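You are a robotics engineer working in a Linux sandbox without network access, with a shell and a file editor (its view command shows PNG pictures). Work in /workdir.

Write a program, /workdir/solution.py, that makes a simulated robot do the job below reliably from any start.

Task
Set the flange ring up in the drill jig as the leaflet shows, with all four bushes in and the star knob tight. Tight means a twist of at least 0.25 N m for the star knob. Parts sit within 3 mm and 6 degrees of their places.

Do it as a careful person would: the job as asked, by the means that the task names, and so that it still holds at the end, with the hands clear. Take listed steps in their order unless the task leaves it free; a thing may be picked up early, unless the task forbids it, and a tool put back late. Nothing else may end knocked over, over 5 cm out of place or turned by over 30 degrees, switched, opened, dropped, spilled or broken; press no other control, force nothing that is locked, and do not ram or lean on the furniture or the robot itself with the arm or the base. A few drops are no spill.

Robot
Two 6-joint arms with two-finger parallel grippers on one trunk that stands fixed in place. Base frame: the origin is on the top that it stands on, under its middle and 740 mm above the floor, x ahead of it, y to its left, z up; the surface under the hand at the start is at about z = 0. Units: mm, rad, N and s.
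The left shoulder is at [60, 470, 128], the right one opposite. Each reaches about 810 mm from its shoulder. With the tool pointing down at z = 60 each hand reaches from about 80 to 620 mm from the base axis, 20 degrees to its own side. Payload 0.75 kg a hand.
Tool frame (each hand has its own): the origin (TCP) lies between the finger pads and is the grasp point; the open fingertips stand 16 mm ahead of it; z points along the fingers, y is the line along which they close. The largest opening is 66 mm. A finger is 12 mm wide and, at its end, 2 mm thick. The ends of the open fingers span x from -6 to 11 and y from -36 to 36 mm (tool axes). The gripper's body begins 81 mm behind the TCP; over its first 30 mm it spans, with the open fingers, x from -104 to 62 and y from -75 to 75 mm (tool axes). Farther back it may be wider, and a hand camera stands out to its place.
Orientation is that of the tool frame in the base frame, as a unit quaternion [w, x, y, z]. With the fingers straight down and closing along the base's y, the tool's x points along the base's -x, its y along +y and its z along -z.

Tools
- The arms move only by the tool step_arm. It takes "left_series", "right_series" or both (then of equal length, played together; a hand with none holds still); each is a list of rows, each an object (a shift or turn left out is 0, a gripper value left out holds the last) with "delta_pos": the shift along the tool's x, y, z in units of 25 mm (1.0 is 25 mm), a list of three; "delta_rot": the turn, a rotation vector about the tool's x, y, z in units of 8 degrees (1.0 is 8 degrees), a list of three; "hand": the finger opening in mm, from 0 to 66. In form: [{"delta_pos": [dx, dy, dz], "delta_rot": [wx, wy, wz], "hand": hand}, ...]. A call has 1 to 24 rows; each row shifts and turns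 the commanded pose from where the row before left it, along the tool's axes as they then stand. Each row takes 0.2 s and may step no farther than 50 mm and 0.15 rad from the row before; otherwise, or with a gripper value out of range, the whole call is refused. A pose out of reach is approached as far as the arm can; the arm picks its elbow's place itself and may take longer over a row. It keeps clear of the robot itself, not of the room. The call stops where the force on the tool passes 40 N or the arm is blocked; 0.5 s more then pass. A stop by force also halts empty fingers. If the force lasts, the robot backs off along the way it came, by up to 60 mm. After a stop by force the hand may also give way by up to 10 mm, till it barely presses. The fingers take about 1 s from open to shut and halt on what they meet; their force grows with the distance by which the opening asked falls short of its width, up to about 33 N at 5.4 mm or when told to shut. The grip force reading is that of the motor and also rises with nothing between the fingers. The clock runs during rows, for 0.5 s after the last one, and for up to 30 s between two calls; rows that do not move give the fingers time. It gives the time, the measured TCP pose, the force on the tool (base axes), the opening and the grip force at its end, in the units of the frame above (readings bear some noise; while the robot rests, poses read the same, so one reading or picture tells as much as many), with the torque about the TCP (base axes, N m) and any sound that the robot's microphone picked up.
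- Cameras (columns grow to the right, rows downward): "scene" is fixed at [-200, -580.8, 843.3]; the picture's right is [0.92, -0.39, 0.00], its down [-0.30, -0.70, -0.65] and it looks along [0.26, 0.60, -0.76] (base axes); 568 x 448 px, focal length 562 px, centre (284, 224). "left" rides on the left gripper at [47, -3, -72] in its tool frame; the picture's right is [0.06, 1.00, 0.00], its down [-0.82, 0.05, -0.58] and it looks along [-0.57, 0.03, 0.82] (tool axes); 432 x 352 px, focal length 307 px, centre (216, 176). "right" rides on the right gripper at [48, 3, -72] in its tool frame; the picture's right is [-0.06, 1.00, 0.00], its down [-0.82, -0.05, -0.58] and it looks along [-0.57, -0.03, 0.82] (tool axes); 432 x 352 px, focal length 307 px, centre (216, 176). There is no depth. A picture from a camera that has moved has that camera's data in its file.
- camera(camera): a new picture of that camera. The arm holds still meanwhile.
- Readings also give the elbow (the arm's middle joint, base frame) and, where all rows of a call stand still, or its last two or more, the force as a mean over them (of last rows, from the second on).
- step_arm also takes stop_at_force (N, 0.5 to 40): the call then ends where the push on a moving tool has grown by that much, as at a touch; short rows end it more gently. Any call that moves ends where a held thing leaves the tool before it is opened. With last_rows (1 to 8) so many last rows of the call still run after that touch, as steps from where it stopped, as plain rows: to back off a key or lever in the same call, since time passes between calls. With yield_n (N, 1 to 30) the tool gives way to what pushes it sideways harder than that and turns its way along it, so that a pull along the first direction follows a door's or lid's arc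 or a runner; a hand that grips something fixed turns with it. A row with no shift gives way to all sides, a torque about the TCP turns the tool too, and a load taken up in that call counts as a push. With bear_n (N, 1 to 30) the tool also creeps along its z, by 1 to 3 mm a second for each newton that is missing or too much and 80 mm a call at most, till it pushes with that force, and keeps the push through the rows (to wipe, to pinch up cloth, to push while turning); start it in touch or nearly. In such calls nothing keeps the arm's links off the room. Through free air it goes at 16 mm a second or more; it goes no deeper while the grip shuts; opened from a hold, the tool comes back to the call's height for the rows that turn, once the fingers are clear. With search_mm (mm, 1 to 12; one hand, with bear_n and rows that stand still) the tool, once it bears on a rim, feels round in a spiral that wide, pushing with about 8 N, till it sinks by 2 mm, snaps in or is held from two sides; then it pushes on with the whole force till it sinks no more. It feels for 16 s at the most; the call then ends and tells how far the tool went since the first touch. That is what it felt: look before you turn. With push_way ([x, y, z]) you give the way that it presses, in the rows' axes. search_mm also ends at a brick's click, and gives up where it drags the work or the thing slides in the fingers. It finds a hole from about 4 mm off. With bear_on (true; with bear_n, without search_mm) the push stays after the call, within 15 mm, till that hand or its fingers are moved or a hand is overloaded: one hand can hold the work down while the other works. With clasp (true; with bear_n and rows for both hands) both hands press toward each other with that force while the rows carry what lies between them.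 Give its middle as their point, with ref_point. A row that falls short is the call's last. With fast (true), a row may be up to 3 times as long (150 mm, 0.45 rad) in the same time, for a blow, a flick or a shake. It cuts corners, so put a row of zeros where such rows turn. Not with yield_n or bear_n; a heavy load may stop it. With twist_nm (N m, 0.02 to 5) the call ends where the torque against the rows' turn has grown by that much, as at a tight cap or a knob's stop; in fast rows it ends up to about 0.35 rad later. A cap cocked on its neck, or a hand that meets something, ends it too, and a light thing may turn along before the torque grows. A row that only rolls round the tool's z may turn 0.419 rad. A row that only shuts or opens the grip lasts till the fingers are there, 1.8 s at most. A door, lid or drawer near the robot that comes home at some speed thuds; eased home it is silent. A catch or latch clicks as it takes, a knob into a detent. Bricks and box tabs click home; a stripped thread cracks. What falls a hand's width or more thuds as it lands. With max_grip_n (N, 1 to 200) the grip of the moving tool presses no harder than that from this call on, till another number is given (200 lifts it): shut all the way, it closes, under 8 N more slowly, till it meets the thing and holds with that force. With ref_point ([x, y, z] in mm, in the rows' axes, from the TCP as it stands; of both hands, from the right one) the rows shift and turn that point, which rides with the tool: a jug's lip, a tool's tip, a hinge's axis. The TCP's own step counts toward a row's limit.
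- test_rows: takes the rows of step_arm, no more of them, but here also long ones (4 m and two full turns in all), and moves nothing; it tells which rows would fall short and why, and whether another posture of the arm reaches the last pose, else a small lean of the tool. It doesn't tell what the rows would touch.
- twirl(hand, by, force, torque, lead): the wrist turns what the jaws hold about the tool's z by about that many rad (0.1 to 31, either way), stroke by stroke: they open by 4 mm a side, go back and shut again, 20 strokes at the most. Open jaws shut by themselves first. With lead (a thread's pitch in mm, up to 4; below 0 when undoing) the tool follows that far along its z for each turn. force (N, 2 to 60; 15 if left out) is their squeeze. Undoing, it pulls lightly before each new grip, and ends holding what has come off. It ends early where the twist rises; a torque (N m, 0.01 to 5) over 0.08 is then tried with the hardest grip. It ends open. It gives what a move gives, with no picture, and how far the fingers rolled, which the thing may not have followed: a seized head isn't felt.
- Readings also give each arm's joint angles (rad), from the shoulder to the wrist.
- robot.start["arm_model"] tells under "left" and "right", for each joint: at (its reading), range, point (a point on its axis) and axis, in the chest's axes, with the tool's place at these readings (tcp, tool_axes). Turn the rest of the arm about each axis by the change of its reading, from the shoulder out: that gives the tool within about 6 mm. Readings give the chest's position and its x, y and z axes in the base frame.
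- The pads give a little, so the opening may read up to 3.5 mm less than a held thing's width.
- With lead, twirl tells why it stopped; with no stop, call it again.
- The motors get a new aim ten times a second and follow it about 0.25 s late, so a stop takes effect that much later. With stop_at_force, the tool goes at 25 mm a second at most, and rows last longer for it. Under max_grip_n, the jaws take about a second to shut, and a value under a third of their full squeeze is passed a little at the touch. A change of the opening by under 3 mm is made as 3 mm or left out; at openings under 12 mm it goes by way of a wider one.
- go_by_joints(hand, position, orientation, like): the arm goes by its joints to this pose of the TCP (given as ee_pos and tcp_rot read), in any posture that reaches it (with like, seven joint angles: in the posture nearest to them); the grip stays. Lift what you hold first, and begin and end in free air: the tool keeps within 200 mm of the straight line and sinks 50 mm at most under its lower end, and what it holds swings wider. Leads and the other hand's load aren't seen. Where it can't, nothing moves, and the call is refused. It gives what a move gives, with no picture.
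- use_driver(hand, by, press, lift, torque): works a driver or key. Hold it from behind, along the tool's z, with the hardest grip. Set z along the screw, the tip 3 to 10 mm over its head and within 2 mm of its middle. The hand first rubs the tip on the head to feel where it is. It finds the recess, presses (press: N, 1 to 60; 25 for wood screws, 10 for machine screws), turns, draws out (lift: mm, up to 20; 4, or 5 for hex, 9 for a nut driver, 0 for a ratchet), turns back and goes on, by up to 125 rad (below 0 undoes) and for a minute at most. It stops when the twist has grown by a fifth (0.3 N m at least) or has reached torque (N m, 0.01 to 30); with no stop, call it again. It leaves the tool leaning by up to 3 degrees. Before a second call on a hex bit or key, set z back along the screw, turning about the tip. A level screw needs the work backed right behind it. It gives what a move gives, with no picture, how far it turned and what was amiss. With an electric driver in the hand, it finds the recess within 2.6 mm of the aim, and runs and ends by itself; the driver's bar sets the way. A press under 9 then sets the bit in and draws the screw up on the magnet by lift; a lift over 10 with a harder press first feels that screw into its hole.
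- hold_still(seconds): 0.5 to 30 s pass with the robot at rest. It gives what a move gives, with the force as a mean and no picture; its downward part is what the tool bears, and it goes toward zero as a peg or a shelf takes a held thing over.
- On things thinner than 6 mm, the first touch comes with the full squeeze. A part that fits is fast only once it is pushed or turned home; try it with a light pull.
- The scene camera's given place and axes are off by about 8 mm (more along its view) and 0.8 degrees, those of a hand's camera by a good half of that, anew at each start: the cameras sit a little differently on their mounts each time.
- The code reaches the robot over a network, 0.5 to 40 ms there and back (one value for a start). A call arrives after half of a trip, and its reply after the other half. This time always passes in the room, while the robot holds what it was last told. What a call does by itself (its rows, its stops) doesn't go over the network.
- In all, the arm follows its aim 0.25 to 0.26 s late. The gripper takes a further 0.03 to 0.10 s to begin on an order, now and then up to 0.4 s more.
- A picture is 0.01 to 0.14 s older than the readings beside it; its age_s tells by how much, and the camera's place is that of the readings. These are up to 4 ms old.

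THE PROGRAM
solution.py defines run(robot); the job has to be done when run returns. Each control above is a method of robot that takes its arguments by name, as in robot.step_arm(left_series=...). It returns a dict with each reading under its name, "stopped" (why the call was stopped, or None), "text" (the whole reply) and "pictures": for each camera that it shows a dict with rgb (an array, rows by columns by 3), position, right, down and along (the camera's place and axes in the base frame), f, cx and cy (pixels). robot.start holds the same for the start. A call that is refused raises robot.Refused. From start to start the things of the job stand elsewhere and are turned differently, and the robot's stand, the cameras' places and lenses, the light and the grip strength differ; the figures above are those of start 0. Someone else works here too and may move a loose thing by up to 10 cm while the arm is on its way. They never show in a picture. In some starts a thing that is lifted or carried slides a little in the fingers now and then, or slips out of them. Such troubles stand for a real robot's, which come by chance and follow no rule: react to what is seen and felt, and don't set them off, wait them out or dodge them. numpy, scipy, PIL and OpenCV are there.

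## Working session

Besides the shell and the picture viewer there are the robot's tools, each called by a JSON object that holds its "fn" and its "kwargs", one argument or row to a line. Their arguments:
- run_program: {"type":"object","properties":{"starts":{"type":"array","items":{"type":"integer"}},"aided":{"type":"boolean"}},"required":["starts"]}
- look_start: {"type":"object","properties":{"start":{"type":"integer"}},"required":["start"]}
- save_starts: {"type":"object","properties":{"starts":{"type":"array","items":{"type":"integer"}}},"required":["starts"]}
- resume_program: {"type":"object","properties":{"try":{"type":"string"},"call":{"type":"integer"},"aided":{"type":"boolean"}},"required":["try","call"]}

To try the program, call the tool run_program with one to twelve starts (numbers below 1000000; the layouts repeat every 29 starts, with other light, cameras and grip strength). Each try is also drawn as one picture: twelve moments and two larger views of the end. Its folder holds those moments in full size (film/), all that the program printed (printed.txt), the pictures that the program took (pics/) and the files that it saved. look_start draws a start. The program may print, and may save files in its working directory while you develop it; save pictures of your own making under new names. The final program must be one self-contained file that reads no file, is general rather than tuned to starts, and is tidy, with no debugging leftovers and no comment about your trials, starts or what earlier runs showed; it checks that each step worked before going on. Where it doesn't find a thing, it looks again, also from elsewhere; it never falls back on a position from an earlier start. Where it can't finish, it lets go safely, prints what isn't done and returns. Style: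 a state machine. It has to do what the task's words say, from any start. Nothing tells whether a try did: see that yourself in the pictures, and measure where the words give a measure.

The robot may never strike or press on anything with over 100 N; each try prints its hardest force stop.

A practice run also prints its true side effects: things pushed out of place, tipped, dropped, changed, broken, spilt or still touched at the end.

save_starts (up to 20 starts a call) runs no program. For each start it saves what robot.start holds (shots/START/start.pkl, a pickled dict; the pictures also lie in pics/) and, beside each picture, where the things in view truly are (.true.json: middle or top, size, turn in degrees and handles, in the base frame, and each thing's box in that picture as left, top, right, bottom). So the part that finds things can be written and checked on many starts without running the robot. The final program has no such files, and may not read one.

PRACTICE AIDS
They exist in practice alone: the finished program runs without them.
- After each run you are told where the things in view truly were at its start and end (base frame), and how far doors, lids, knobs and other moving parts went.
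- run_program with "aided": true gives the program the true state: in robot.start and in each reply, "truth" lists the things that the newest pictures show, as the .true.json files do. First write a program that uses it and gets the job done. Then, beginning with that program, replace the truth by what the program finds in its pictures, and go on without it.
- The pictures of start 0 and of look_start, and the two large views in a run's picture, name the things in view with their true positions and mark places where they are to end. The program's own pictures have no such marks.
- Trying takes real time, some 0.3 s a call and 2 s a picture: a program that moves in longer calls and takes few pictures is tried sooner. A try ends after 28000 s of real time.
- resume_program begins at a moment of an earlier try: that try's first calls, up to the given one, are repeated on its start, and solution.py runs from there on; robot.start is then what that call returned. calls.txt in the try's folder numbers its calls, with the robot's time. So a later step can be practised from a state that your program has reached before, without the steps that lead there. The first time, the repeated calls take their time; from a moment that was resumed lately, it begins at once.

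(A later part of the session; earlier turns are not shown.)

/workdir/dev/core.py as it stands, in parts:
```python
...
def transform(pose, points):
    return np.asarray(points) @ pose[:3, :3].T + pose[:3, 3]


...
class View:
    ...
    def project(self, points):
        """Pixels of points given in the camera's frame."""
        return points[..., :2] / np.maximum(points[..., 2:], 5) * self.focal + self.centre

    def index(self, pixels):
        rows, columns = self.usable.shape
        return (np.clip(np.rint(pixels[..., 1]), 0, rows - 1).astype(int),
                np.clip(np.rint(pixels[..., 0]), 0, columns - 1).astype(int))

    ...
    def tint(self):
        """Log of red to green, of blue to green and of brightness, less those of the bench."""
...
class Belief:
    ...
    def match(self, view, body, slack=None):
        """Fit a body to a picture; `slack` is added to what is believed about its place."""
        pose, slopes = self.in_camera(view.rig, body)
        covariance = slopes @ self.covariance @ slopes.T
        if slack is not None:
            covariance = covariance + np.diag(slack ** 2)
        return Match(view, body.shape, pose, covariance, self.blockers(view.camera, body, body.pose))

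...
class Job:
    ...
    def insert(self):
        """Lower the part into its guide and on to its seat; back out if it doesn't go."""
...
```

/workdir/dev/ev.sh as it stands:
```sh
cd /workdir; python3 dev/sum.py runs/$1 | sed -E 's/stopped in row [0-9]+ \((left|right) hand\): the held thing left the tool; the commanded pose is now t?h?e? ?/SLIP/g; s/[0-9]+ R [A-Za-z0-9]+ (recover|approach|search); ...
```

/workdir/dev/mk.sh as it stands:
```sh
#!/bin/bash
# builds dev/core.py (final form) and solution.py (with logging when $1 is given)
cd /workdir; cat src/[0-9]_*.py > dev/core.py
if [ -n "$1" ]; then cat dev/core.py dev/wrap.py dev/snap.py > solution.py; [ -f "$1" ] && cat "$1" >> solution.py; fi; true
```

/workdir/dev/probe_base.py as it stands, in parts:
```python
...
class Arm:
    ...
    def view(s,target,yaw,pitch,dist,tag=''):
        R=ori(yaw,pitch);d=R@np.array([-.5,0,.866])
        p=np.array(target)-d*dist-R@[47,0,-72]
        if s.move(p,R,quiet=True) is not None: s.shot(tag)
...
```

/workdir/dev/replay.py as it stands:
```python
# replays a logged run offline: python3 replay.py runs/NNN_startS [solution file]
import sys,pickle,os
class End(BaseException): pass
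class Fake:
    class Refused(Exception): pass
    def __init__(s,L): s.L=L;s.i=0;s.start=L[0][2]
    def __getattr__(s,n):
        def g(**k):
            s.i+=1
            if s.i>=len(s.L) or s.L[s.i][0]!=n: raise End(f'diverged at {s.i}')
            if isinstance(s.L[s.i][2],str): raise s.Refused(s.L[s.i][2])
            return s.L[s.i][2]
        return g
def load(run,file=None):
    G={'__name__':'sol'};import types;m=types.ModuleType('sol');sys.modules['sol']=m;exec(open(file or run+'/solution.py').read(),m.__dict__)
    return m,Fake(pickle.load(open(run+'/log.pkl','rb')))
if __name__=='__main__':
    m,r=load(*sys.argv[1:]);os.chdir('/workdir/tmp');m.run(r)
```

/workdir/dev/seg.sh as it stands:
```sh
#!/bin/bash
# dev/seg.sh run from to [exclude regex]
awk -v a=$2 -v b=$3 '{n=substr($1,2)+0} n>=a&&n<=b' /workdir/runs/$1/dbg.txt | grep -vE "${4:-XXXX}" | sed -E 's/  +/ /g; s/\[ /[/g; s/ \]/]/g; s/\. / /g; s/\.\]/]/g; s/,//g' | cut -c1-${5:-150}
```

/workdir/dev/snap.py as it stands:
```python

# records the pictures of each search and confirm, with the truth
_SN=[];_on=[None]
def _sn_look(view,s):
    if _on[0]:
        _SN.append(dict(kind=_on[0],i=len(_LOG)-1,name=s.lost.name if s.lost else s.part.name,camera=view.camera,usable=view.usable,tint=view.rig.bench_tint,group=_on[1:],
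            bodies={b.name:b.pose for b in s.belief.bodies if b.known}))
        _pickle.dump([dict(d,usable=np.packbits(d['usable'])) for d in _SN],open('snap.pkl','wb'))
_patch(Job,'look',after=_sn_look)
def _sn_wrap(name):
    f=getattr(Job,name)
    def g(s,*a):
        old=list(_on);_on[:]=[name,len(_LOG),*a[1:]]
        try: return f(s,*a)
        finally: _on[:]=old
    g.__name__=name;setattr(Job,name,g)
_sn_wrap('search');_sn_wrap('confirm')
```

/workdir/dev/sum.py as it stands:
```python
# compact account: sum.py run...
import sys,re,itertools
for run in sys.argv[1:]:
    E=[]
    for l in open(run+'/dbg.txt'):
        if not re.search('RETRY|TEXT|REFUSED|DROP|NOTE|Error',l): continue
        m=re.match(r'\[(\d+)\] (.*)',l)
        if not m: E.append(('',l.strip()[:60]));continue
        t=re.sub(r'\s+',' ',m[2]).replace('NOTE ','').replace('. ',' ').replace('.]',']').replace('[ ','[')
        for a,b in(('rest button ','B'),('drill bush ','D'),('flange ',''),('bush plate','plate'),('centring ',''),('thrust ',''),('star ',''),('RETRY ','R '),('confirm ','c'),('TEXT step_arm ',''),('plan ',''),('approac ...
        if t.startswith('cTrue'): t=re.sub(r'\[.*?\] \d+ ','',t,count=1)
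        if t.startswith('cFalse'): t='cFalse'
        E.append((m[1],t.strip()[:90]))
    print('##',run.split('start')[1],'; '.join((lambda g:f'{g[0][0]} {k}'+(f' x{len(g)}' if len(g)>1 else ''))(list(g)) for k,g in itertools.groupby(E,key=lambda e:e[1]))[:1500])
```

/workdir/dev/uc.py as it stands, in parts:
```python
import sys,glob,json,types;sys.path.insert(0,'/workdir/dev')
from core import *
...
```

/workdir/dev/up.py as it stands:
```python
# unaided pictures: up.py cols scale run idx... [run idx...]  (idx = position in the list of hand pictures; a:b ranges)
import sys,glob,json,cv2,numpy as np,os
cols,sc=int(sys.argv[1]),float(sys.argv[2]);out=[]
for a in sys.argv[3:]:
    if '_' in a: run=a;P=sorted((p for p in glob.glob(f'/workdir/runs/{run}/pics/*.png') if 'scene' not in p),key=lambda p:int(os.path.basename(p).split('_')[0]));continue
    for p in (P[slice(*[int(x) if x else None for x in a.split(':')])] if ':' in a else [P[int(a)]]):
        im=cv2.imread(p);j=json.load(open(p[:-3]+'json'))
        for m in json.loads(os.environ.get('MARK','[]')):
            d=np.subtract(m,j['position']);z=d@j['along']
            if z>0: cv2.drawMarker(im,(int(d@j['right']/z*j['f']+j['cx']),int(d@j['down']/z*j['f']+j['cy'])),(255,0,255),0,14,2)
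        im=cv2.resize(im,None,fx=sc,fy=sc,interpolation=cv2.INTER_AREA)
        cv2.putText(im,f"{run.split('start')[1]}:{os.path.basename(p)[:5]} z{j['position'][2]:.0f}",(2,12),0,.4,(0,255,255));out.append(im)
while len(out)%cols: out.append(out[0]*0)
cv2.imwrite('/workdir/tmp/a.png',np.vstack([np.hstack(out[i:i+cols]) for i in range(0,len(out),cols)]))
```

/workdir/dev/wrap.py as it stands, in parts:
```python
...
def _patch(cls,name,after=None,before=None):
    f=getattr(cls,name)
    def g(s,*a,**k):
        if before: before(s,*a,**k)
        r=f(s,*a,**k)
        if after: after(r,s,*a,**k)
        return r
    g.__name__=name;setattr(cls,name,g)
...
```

View /workdir/tmp/a.png

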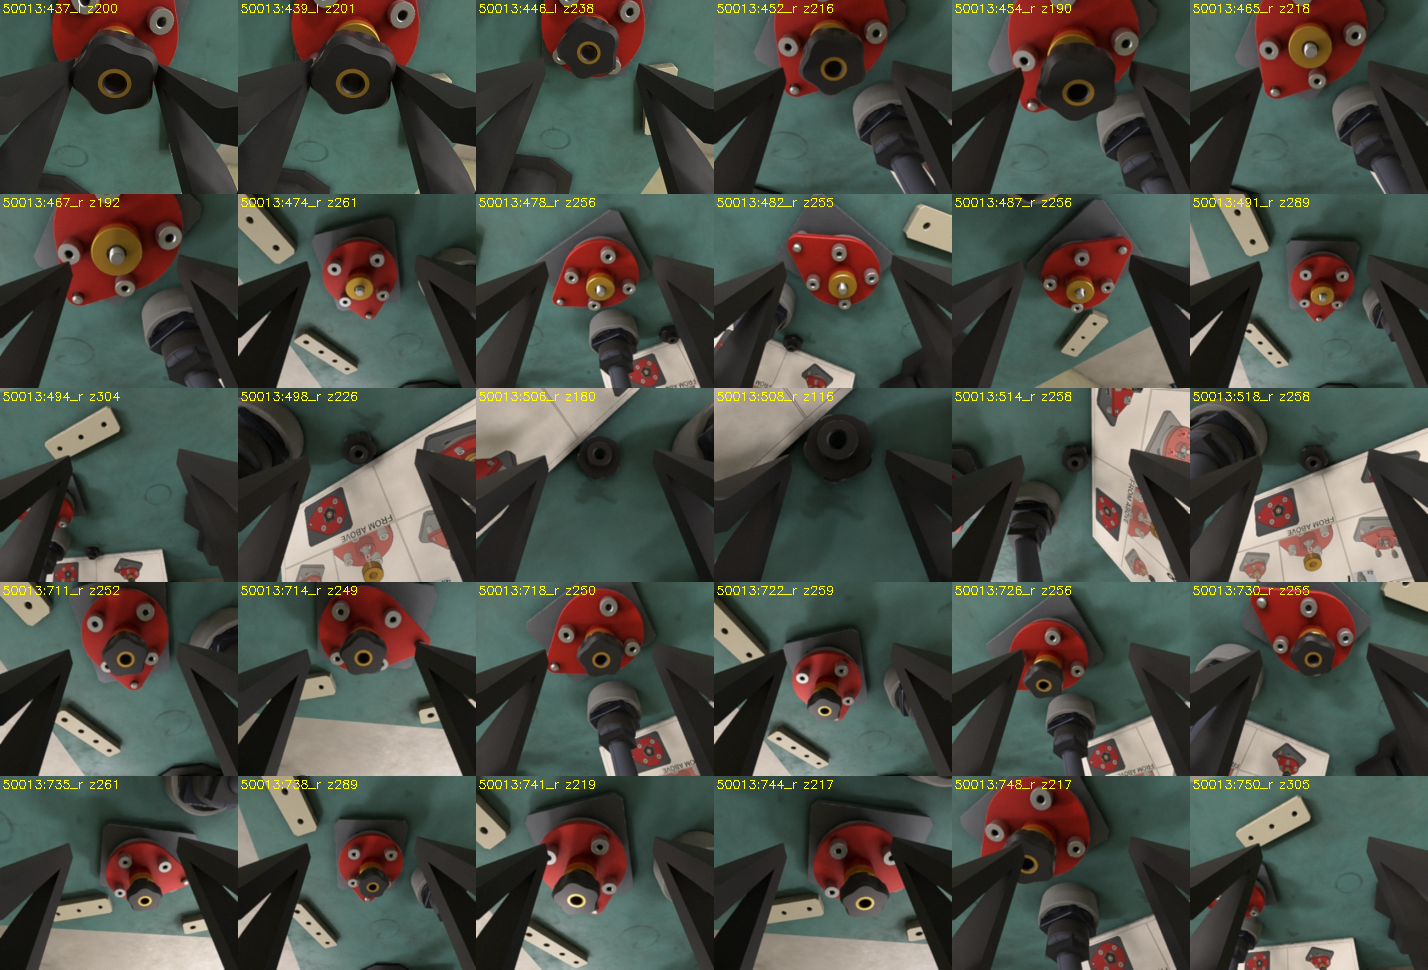

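```bash
cd /workdir && python3 dev/up.py 8 .42 034_start50014 2:18 36:64 120:124 128:134
```

```text
(no output)
```

View /workdir/tmp/a.png

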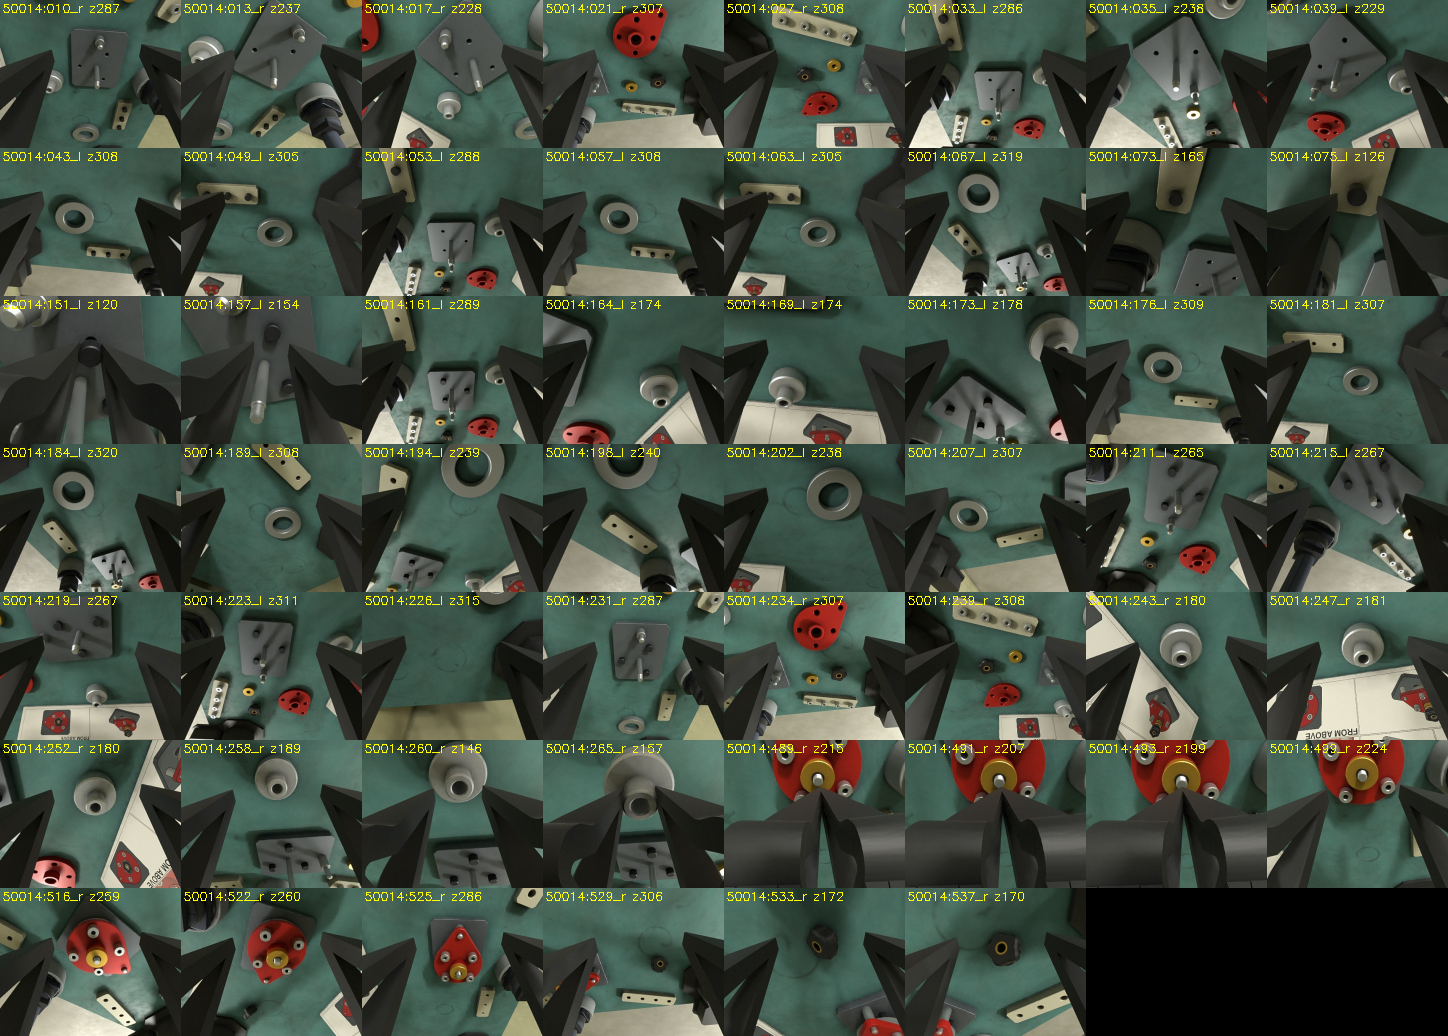

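```bash
cd /workdir && cp solution.py tmp/final_034.py && cp -r src tmp/src034 && dev/mk.sh log && tail -3 solution.py
```

```text
        finally: _on[:]=old
    g.__name__=name;setattr(Job,name,g)
_sn_wrap('search');_sn_wrap('confirm')
```

{"fn": "run_program", "kwargs": {
  "starts": [50013,50014,40001,40002,40003,40004],
  "aided": true
}}

```text
start 50013: the program ran to its end; ended at 1303 s after 649 calls; force stops 0; side effects: none; picture: runs/035_start50013/film.png
truly, at the start (base frame, mm): jig base middle [145.0, -47.0, 47.0], turned 90.0 degrees; rest button middle [297.0, -214.0, 17.0], turned 107.0 degrees; rest button middle [283.0, -168.0, 17.0], turned 107.0 degrees; rest button middle [269.0, -122.0, 17.0], turned 107.0 degrees; centring boss middle [22.0, -121.0, 25.0], turned 56.0 degrees; flange ring middle [5.0, -256.0, 8.0], turned 105.0 degrees; bush plate middle [45.0, 150.0, 14.0], turned 79.0 degrees; drill bush middle [312.0, 97.0, 18.0], turned 115.0 degrees; drill bush middle [292.0, 141.0, 18.0], turned 115.0 degrees; drill bush middle [271.0, 184.0, 18.0], turned 115.0 degrees; drill bush middle [250.0, 227.0, 18.0], turned 115.0 degrees; thrust collar middle [167.0, 150.0, 6.0], turned 96.0 degrees; star knob middle [112.0, 310.0, 14.0], turned 73.0 degrees; bush stand middle [281.0, 162.0, 8.0], turned 115.0 degrees; button stand middle [283.0, -168.0, 8.0], turned 107.0 degrees
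truly, at the end (base frame, mm): jig base middle [142.0, -47.0, 47.0], turned 89.0 degrees; flange ring middle [143.0, -60.0, 36.0], turned 87.0 degrees; bush plate middle [143.0, -44.0, 58.0], turned 89.0 degrees; drill bush middle [114.0, -88.0, 57.0], turned -142.0 degrees; drill bush middle [170.0, -89.0, 57.0], turned -58.0 degrees; drill bush middle [172.0, -33.0, 57.0], turned 36.0 degrees; thrust collar middle [143.0, -60.0, 78.0], turned 73.0 degrees; star knob middle [142.0, -60.0, 98.0], turned -135.0 degrees; button stand middle [281.0, -169.0, 8.0], turned 108.0 degrees; bush stand middle [281.0, 164.0, 8.0], turned 115.0 degrees
Not done: drill bush 2 in its place
calls 650 pics 149 real 1777

start 50014: the program ran to its end; ended at 953 s after 551 calls; force stops 0; side effects: none; picture: runs/035_start50014/film.png
truly, at the start (base frame, mm): jig base middle [155.0, -53.0, 47.0], turned -90.0 degrees; rest button middle [53.0, 200.0, 17.0], turned -89.0 degrees; rest button middle [53.0, 152.0, 17.0], turned -89.0 degrees; rest button middle [54.0, 104.0, 17.0], turned -89.0 degrees; centring boss middle [271.0, 16.0, 25.0], turned -104.0 degrees; flange ring middle [169.0, 272.0, 8.0], turned -95.0 degrees; bush plate middle [271.0, -251.0, 14.0], turned -55.0 degrees; drill bush middle [23.0, -180.0, 18.0], turned -107.0 degrees; drill bush middle [9.0, -226.0, 18.0], turned -107.0 degrees; drill bush middle [-6.0, -272.0, 18.0], turned -107.0 degrees; drill bush middle [-20.0, -318.0, 18.0], turned -107.0 degrees; thrust collar middle [108.0, -203.0, 6.0], turned -100.0 degrees; star knob middle [127.0, -283.0, 14.0], turned -80.0 degrees
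truly, at the end (base frame, mm): jig base middle [155.0, -53.0, 47.0], turned -90.0 degrees; centring boss middle [155.0, -40.0, 41.0], turned -116.0 degrees; flange ring middle [155.0, -40.0, 36.0], turned -117.0 degrees; bush plate middle [155.0, -56.0, 58.0], turned -90.0 degrees; drill bush middle [127.0, -68.0, 57.0], turned -169.0 degrees; drill bush middle [127.0, -12.0, 57.0], turned -110.0 degrees; drill bush middle [184.0, -12.0, 57.0], turned -142.0 degrees; thrust collar middle [155.0, -40.0, 78.0], turned -83.0 degrees; star knob middle [155.0, -40.0, 98.0], turned 87.0 degrees; bush stand middle [2.0, -250.0, 8.0], turned -107.0 degrees; button stand middle [54.0, 153.0, 8.0], turned -89.0 degrees; leaflet middle [486.0, -55.0, 133.0], turned -93.0 degrees
The flange ring is set up and the star knob is tight.
calls 552 pics 129 real 1474

start 40001: the program ran to its end; ended at 880 s after 514 calls; force stops 0; side effects: none; picture: runs/035_start40001/film.png
truly, at the start (base frame, mm): jig base middle [155.0, 47.0, 47.0], turned -90.0 degrees; rest button middle [-12.0, 196.0, 17.0], turned -75.0 degrees; rest button middle [0.0, 149.0, 17.0], turned -75.0 degrees; rest button middle [12.0, 103.0, 17.0], turned -75.0 degrees; centring boss middle [151.0, 274.0, 25.0], turned -120.0 degrees; flange ring middle [288.0, 330.0, 8.0], turned -97.0 degrees; bush plate middle [239.0, -220.0, 14.0], turned -93.0 degrees; drill bush middle [54.0, -96.0, 18.0], turned -116.0 degrees; drill bush middle [33.0, -139.0, 18.0], turned -116.0 degrees; drill bush middle [13.0, -182.0, 18.0], turned -116.0 degrees; drill bush middle [-8.0, -225.0, 18.0], turned -116.0 degrees; thrust collar middle [131.0, -117.0, 6.0], turned -93.0 degrees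; star knob middle [115.0, -306.0, 14.0], turned -115.0 degrees; leaflet middle [450.0, -1.0, 133.0], turned -82.0 degrees
truly, at the end (base frame, mm): jig base middle [152.0, 52.0, 47.0], turned -89.0 degrees; rest button middle [132.0, 29.0, 17.0], turned 95.0 degrees; flange ring middle [152.0, 66.0, 36.0], turned -160.0 degrees; bush plate middle [152.0, 50.0, 58.0], turned -89.0 degrees; drill bush middle [124.0, 37.0, 57.0], turned -140.0 degrees; drill bush middle [123.0, 94.0, 57.0], turned 131.0 degrees; drill bush middle [179.0, 95.0, 57.0], turned -137.0 degrees; drill bush middle [181.0, 38.0, 57.0], turned -86.0 degrees; thrust collar middle [152.0, 66.0, 78.0], turned -74.0 degrees; star knob middle [152.0, 66.0, 98.0], turned 51.0 degrees; bush stand middle [24.0, -162.0, 8.0], turned -115.0 degrees; button stand middle [0.0, 151.0, 8.0], turned -75.0 degrees
The flange ring is set up and the star knob is tight.
calls 515 pics 116 real 1422

start 40002: the program ran to its end; ended at 935 s after 538 calls; force stops 0; side effects: none; picture: runs/035_start40002/film.png
truly, at the start (base frame, mm): jig base middle [155.0, 47.0, 47.0], turned -90.0 degrees; rest button middle [93.0, 277.0, 17.0], turned -91.0 degrees; rest button middle [93.0, 229.0, 17.0], turned -91.0 degrees; rest button middle [92.0, 181.0, 17.0], turned -91.0 degrees; centring boss middle [258.0, 245.0, 25.0], turned -92.0 degrees; flange ring middle [193.0, 366.0, 8.0], turned -84.0 degrees; bush plate middle [280.0, -180.0, 14.0], turned -67.0 degrees; drill bush middle [-15.0, -108.0, 18.0], turned -77.0 degrees; drill bush middle [-4.0, -154.0, 18.0], turned -77.0 degrees; drill bush middle [7.0, -201.0, 18.0], turned -77.0 degrees; drill bush middle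 [18.0, -248.0, 18.0], turned -77.0 degrees; thrust collar middle [113.0, -94.0, 6.0], turned -51.0 degrees; star knob middle [143.0, -208.0, 14.0], turned -89.0 degrees; leaflet middle [485.0, 83.0, 133.0], turned -92.0 degrees; button stand middle [93.0, 229.0, 8.0], turned -91.0 degrees; bush stand middle [1.0, -178.0, 8.0], turned -77.0 degrees
truly, at the end (base frame, mm): jig base middle [155.0, 48.0, 47.0], turned -90.0 degrees; rest button middle [134.0, 24.0, 17.0], turned 60.0 degrees; flange ring middle [155.0, 61.0, 36.0], turned -128.0 degrees; bush plate middle [155.0, 45.0, 58.0], turned -90.0 degrees; drill bush middle [127.0, 33.0, 57.0], turned 94.0 degrees; drill bush middle [126.0, 90.0, 57.0], turned 99.0 degrees; drill bush middle [183.0, 90.0, 57.0], turned 49.0 degrees; drill bush middle [183.0, 32.0, 57.0], turned -52.0 degrees; thrust collar middle [155.0, 61.0, 78.0], turned -43.0 degrees; star knob middle [155.0, 61.0, 98.0], turned 74.0 degrees; button stand middle [93.0, 229.0, 8.0], turned -91.0 degrees; leaflet middle [485.0, 83.0, 133.0], turned -92.0 degrees; bush stand middle [1.0, -179.0, 8.0], turned -77.0 degrees
The flange ring is set up and the star knob is tight.
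calls 539 pics 121 real 1429

start 40003: the program ran to its end; ended at 1000 s after 548 calls; force stops 0; side effects: none; picture: runs/035_start40003/film.png
truly, at the start (base frame, mm): jig base middle [145.0, -47.0, 47.0], turned 90.0 degrees; rest button middle [268.0, -301.0, 17.0], turned 70.0 degrees; rest button middle [285.0, -256.0, 17.0], turned 70.0 degrees; centring boss middle [141.0, -237.0, 25.0], turned 74.0 degrees; flange ring middle [36.0, -298.0, 8.0], turned 89.0 degrees; bush plate middle [23.0, 172.0, 14.0], turned 100.0 degrees; drill bush middle [298.0, 57.0, 18.0], turned 95.0 degrees; drill bush middle [294.0, 104.0, 18.0], turned 95.0 degrees; drill bush middle [290.0, 152.0, 18.0], turned 95.0 degrees; drill bush middle [285.0, 200.0, 18.0], turned 95.0 degrees; thrust collar middle [179.0, 96.0, 6.0], turned 53.0 degrees; star knob middle [173.0, 200.0, 14.0], turned 71.0 degrees; bush stand middle [292.0, 128.0, 8.0], turned 95.0 degrees; button stand middle [268.0, -301.0, 8.0], turned 70.0 degrees
truly, at the end (base frame, mm): jig base middle [145.0, -47.0, 47.0], turned 91.0 degrees; flange ring middle [146.0, -60.0, 36.0], turned 83.0 degrees; bush plate middle [146.0, -44.0, 58.0], turned 91.0 degrees; drill bush middle [117.0, -33.0, 57.0], turned 100.0 degrees; drill bush middle [118.0, -89.0, 57.0], turned -154.0 degrees; drill bush middle [175.0, -88.0, 57.0], turned -66.0 degrees; drill bush middle [174.0, -31.0, 57.0], turned 10.0 degrees; thrust collar middle [145.0, -59.0, 78.0], turned 34.0 degrees; star knob middle [145.0, -60.0, 98.0], turned -158.0 degrees; button stand middle [268.0, -302.0, 8.0], turned 70.0 degrees; bush stand middle [291.0, 128.0, 8.0], turned 95.0 degrees
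The flange ring is set up and the star knob is tight.
calls 549 pics 124 real 1510

start 40004: the program ran to its end; ended at 844 s after 507 calls; force stops 0; side effects: none; picture: runs/035_start40004/film.png
truly, at the start (base frame, mm): jig base middle [145.0, 3.0, 47.0], turned 90.0 degrees; rest button middle [206.0, -257.0, 17.0], turned 70.0 degrees; rest button middle [222.0, -212.0, 17.0], turned 70.0 degrees; rest button middle [238.0, -167.0, 17.0], turned 70.0 degrees; centring boss middle [43.0, -143.0, 25.0], turned 65.0 degrees; flange ring middle [35.0, -297.0, 8.0], turned 105.0 degrees; bush plate middle [21.0, 189.0, 14.0], turned 108.0 degrees; drill bush middle [225.0, 195.0, 18.0], turned 90.0 degrees; drill bush middle [225.0, 243.0, 18.0], turned 90.0 degrees; drill bush middle [226.0, 291.0, 18.0], turned 90.0 degrees; drill bush middle [226.0, 339.0, 18.0], turned 90.0 degrees; thrust collar middle [293.0, 109.0, 6.0], turned 101.0 degrees; star knob middle [91.0, 339.0, 14.0], turned 55.0 degrees; bush stand middle [225.0, 267.0, 8.0], turned 90.0 degrees; button stand middle [222.0, -212.0, 8.0], turned 70.0 degrees
truly, at the end (base frame, mm): jig base middle [145.0, 2.0, 47.0], turned 90.0 degrees; rest button middle [165.0, -47.0, 17.0], turned 123.0 degrees; flange ring middle [145.0, -11.0, 36.0], turned 96.0 degrees; bush plate middle [144.0, 5.0, 58.0], turned 89.0 degrees; drill bush middle [116.0, 18.0, 57.0], turned 105.0 degrees; drill bush middle [116.0, -38.0, 57.0], turned 44.0 degrees; drill bush middle [172.0, -39.0, 57.0], turned 63.0 degrees; drill bush middle [173.0, 17.0, 57.0], turned -9.0 degrees; thrust collar middle [145.0, -10.0, 78.0], turned 63.0 degrees; star knob middle [145.0, -11.0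, 98.0], turned -152.0 degrees; bush stand middle [225.0, 268.0, 8.0], turned 90.0 degrees; button stand middle [222.0, -212.0, 8.0], turned 70.0 degrees
The flange ring is set up and the star knob is tight.
calls 508 pics 113 real 1351
```

```bash
cd /workdir && for s in 50013 50014 40001 40002 40003 40004; do dev/ev.sh 035_start$s; done; n=$(grep "== inspect" runs/035_start50013/dbg.txt | head -1 | sed -E 's/^\[([0-9]+).*/\1/'); dev/seg.sh 035_start50013 $n $((n+12)) "rest button|boss|ring|collar|jig|knob" 110 | uniq | head -50;  grep -E "m drill bush 2" runs/035_start50013/dbg.txt | awk '{print $1,$6,$8,$10,$12,$14}' | head -50 | paste - - - -
```

```text
## 50013 143 coax 4.80; 145 coaxed 0.65; 537 cFalse x11
## 50014 142 cTrue boss [273 14 2] 1; 275 coax 4.90; 277 coaxed -0.78; 327 coax 4.90; 329 coaxed -2.46; 344 SLIP; 370 cTrue collar [112 -205 0] 1
## 40001 57 coax 5.20; 59 coaxed 0.95; 83 coax 5.70; 85 coaxed 0.83; 138 cTrue boss [204 273 1] 0; 270 coax 5.00; 272 coaxed 0.46
## 40002 125 SLIP; 152 cTrue boss [257 242 1] 1
## 40003 61 coax 4.70; 63 coaxed -0.78; 202 coax 3.90; 204 coaxed 1.07; 210 R D1 search
## 40004 197 coax 8.30; 200 coaxed 1.91; 308 coax 4.30; 310 coaxed 1.47
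[496] fingers 58.50 58.50 0.00
[498] mv [144 -63 134] miss [0.4 -0.1 -1.1] [-0.3 -0 0.7] F [-1.1 -0.2 -2.3] gap 58.50
[500] mv [141 -93 164] miss [0.8 1.9 -3.7] [0.3 -0 0.8] F [-0.2 4.1 0.7] gap 65.50
[501] m bush plate True s 0.93 q 0.58 sh 0.36 c 0.75 [-0.4 -0.1 -0.2] [0 -0 0]
[501] m drill bush 1 True s 0.97 q 0.55 sh 0.63 c 0.99 [0 0 0] [-0 -0 0]
[501] m drill bush 2 False s 0.89 q 0.39 sh 0.92 c 0.00 [-0 -0 0] [0 0 -0]
[501] m drill bush 3 True s 1.00 q 0.57 sh 0.97 c 1.00 [-0 0 0] [0 -0 0]
[501] m drill bush 4 True s 0.97 q 0.53 sh 0.38 c 0.90 [0 0 0] [-0 -0 0]
[501] m bush plate True s 0.93 q 0.61 sh 0.36 c 0.75 [-0 -0 -0.1] [-0 0 -0]
[501] m drill bush 1 True s 0.97 q 0.56 sh 0.65 c 0.99 [0 0 -0] [-0 -0 0]
[501] m drill bush 2 False s 0.86 q 0.39 sh 0.92 c 0.00 [0 -0 0] [0 0 -0]
[501] m drill bush 3 True s 1.00 q 0.57 sh 0.97 c 1.00 [-0 -0 0] [-0 -0 -0]
[501] m drill bush 4 True s 1.00 q 0.60 sh 0.26 c 0.90 [0 0 0] [0 -0 0]
[503] mv [115 -67 164] miss [0.3 0.6 -5] [-0.1 0.2 0.4] F [-0.8 -3.9 -1.5] gap 65.50
[504] m bush plate True s 0.85 q 0.55 sh 0.24 c 0.75 [-0.1 0 -0.4] [0 -0 -0]
[504] m drill bush 1 True s 0.92 q 0.55 sh 0.97 c 1.00 [0 -0 0] [0 -0 -0]
[504] m drill bush 2 False s 0.85 q 0.40 sh 0.89 c 0.08 [-0 0 0.1] [-0.1 -0 0]
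[504] m drill bush 3 True s 1.00 q 0.51 sh 0.82 c 0.75 [-0 -0 -0.1] [-0 0 -0]
[504] m drill bush 4 True s 0.92 q 0.42 sh 0.22 c 0.85 [0 0 0] [-0 -0 0]
[504] m bush plate True s 0.86 q 0.57 sh 0.23 c 0.75 [0 0 -0.1] [0 0 -0]
[504] m drill bush 1 True s 0.90 q 0.55 sh 0.98 c 1.00 [0 -0 0] [0 -0 -0]
[504] m drill bush 2 False s 0.82 q 0.44 sh 0.90 c 0.08 [0 -0 0] [-0 -0 -0]
[504] m drill bush 3 True s 0.95 q 0.50 sh 0.80 c 0.75 [-0 -0 -0] [-0 0 -0]
[504] m drill bush 4 True s 0.92 q 0.42 sh 0.22 c 0.85 [0 0 0] [-0 -0 0]
[507] mv [175 -78 164] miss [3.3 1.3 -2.6] [-0.4 -0.1 0] F [-0.8 -2.8 -0.8] gap 65.50
[508] m bush plate True s 0.84 q 0.43 sh 0.31 c 0.62 [-0.1 -0.1 -0.2] [0 -0 0]
[508] m drill bush 2 False s 0.91 q 0.47 sh 1.00 c 0.05 [0 -0 0.1] [0 -0 -0]
[508] m drill bush 3 True s 0.87 q 0.42 sh 0.89 c 1.00 [0 -0.1 0.1] [0.1 -0.1 -0.1]
[508] m drill bush 4 True s 0.95 q 0.43 sh 1.00 c 1.00 [0 0 0.1] [0 -0 0]
[508] m bush plate True s 0.84 q 0.42 sh 0.31 c 0.62 [-0 -0 -0] [-0 0 -0]
[508] m drill bush 2 False s 0.89 q 0.47 sh 1.00 c 0.05 [0 -0 0.1] [-0 -0 -0]
[508] m drill bush 3 True s 0.89 q 0.42 sh 0.89 c 1.00 [0 -0 0.1] [0.1 -0 -0]
[508] m drill bush 4 True s 0.95 q 0.43 sh 1.00 c 1.00 [0 0 0] [0 -0 0]
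[508] RETRY drill bush 2 search
[508] == search | drill bush 2 right t 843.90 tries 1
[245] True 0.95 0.70 1.00 1.00	[247] True 0.92 0.69 1.00 0.87	[253] True 0.96 0.63 0.74 0.35	[257] True 0.97 0.80 0.74 1.00
[259] True 0.95 0.80 0.74 1.00	[261] True 0.95 0.81 0.74 1.00	[270] True 0.91 0.68 1.00 1.00	[317] True 0.98 0.75 1.00 0.82
[319] True 0.98 0.72 1.00 0.92	[321] True 0.94 0.70 0.92 0.91	[329] True 0.97 0.72 1.00 0.86	[354] True 0.97 0.68 0.60 0.38
[378] True 0.98 0.70 0.60 0.01	[383] False 0.91 0.46 1.00 0.01	[385] False 0.84 0.45 0.91 0.05	[396] False 0.83 0.48 1.00 0.02
[406] False 0.84 0.49 1.00 0.03	[415] False 0.86 0.48 1.00 0.01	[425] True 0.84 0.51 1.00 0.01	[436] False 0.88 0.49 1.00 0.00
[446] True 0.83 0.52 1.00 0.00	[457] True 0.87 0.50 1.00 0.00	[466] True 0.81 0.51 0.94 0.00	[475] True 0.86 0.53 1.00 0.00
[484] True 0.87 0.54 0.92 0.00	[501] False 0.89 0.39 0.92 0.00	[501] False 0.86 0.39 0.92 0.00	[504] False 0.85 0.40 0.89 0.08
[504] False 0.82 0.44 0.90 0.08	[508] False 0.91 0.47 1.00 0.05	[508] False 0.89 0.47 1.00 0.05	
```

```bash
cd /workdir && export OMP_NUM_THREADS=1; cat > dev/ut.py <<'EOF'
# tints on the tops of seated bushes in all pictures of runs
import sys,pickle,types;sys.path.insert(0,'/workdir/dev')
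import replay,os,numpy as np
run=sys.argv[1];m,r=replay.load(run);out=[]
def rec(match,s,view,body,slack=None):
    if slack is None and match.share>.5:
        pts=m.transform(match.pose,body.shape.patches[0][1]);idx=view.index(view.project(pts));u=view.usable[idx]>0
        if u.any(): out.append((r.i,view.rig.name,body.name,match.support,match.quality,match.colours[0],np.median(view.tint[idx][u],0),view.rig.bench_tint))
m._patch(m.Belief,'match',after=rec);d=f'/workdir/tmp/{os.path.basename(run)}';os.makedirs(d,exist_ok=True);os.chdir(d)
m._pickle=types.SimpleNamespace(dump=lambda *a:0);m.run(r)
pickle.dump(out,open('tints.pkl','wb'))
EOF
python3 dev/ut.py runs/035_start50013 | tail -1; python3 - <<'EOF'
import pickle,numpy as np
np.set_printoptions(precision=2,suppress=True)
for o in pickle.load(open('/workdir/tmp/035_start50013/tints.pkl','rb')):
    if 'drill' in o[2] and o[0] in(321,354,378,383,501,508): print(o[0],o[1],o[2],np.array(o[3:6]),o[6],o[7])
EOF
```

```text
calls 650 pics 149 real 166
321 left drill bush 2 [0.94 0.7  0.91] [ 0.3  -0.04  0.14] [-0.31 -0.09  4.54]
321 left drill bush 4 [0.9 0.7 1. ] [0.33 0.02 0.03] [-0.31 -0.09  4.54]
354 left drill bush 1 [0.93 0.78 0.8 ] [ 0.34 -0.02  0.16] [-0.32 -0.1   4.57]
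354 left drill bush 2 [0.97 0.68 0.38] [ 0.35 -0.1   0.  ] [-0.32 -0.1   4.57]
354 left drill bush 3 [0.98 0.69 0.89] [ 0.35 -0.04  0.16] [-0.32 -0.1   4.57]
354 left drill bush 4 [0.93 0.65 1.  ] [0.34 0.   0.15] [-0.32 -0.1   4.57]
378 left drill bush 2 [0.98 0.7  0.01] [ 0.34 -0.09 -0.1 ] [-0.31 -0.1   4.64]
378 left drill bush 4 [1.   0.65 0.95] [0.34 0.01 0.18] [-0.31 -0.1   4.64]
383 right drill bush 2 [0.91 0.46 0.01] [ 0.32 -0.1  -0.01] [-0.28 -0.07  4.59]
383 right drill bush 4 [0.94 0.44 1.  ] [0.32 0.   0.36] [-0.28 -0.07  4.59]
501 right drill bush 1 [0.97 0.55 0.99] [ 0.3  -0.02  0.13] [-0.26 -0.06  4.65]
501 right drill bush 2 [0.89 0.39 0.  ] [ 0.3  -0.1  -0.25] [-0.26 -0.06  4.65]
501 right drill bush 3 [1.   0.57 1.  ] [0.29 0.03 0.31] [-0.26 -0.06  4.65]
501 right drill bush 1 [0.97 0.56 0.99] [ 0.3  -0.02  0.13] [-0.26 -0.06  4.65]
501 right drill bush 2 [0.86 0.39 0.  ] [ 0.3  -0.1  -0.25] [-0.26 -0.06  4.65]
501 right drill bush 3 [1.   0.57 1.  ] [0.29 0.03 0.31] [-0.26 -0.06  4.65]
508 right drill bush 2 [0.91 0.47 0.05] [ 0.33 -0.09  0.07] [-0.29 -0.07  4.49]
508 right drill bush 3 [0.87 0.42 1.  ] [ 0.33 -0.01  0.17] [-0.29 -0.07  4.49]
508 right drill bush 4 [0.95 0.43 1.  ] [ 0.33 -0.03  0.33] [-0.29 -0.07  4.49]
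508 right drill bush 2 [0.89 0.47 0.05] [ 0.32 -0.09  0.07] [-0.29 -0.07  4.49]
508 right drill bush 3 [0.89 0.42 1.  ] [ 0.33 -0.    0.17] [-0.29 -0.07  4.49]
508 right drill bush 4 [0.95 0.43 1.  ] [ 0.33 -0.03  0.33] [-0.29 -0.07  4.49]
```

```bash
cd /workdir && ls && ls runs | tail -8 && wc -l src/* && grep -n "soft_step\|def convincing\|def inspect" src/*
```

```text
dev
pics
runs
shots
solution.py
src
start0
tmp
034_start50022
034_start50023
035_start40001
035_start40002
035_start40003
035_start40004
035_start50013
035_start50014
  380 src/1_geometry.py
  316 src/2_vision.py
  325 src/3_belief.py
  299 src/4_arm.py
  612 src/5_job.py
 1932 total
src/2_vision.py:12:def soft_step(value, middle, width):
src/2_vision.py:70:            return soft_step(self.rgb[index].mean(-1), 55, -40)
src/2_vision.py:73:            return soft_step(red, 0.14, -0.08) * soft_step(abs(blue), 0.17, -0.08)
src/2_vision.py:75:            return soft_step(red + blue, 0.65, 0.3)
src/2_vision.py:77:            return soft_step(blue, -0.22, -0.16) * soft_step(red + blue, 0.6, -0.3)
src/2_vision.py:79:            return soft_step(light, -0.2, -0.5)
src/2_vision.py:80:        grey = soft_step(red, 0.15, 0.08) * soft_step(red, 0.6, -0.15) * soft_step(blue, -0.27, 0.1)
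src/2_vision.py:82:            return grey * soft_step(light, 0, 0.3) * np.maximum(soft_step(blue, -0.03, -0.06),
src/2_vision.py:83:                                                                soft_step(light, 0.5, 0.2))
src/2_vision.py:85:            return grey * soft_step(light, -0.1, -0.4)
src/2_vision.py:87:            return grey * soft_step(blue, 0.02, 0.05) * soft_step(light, -0.7, 0.3)
src/2_vision.py:88:        return grey * soft_step(blue, -0.06, 0.06) * soft_step(light, -0.45, 0.3)
src/2_vision.py:127:        strength = soft_step(np.sqrt(power) / (1.5 + 0.02 * smooth.mean(2)), 1.3, 1.6)
src/2_vision.py:130:            aligned = soft_step((cosine * np.cos(angle) + sine * np.sin(angle)) / power, 0.7, 0.4)
src/2_vision.py:151:        return places, is_peak * contrast / (contrast + 1) * soft_step(standing_out, 0.3, 0.4)
src/2_vision.py:188:    def convincing(self):
src/5_job.py:546:    def inspect(self):
```

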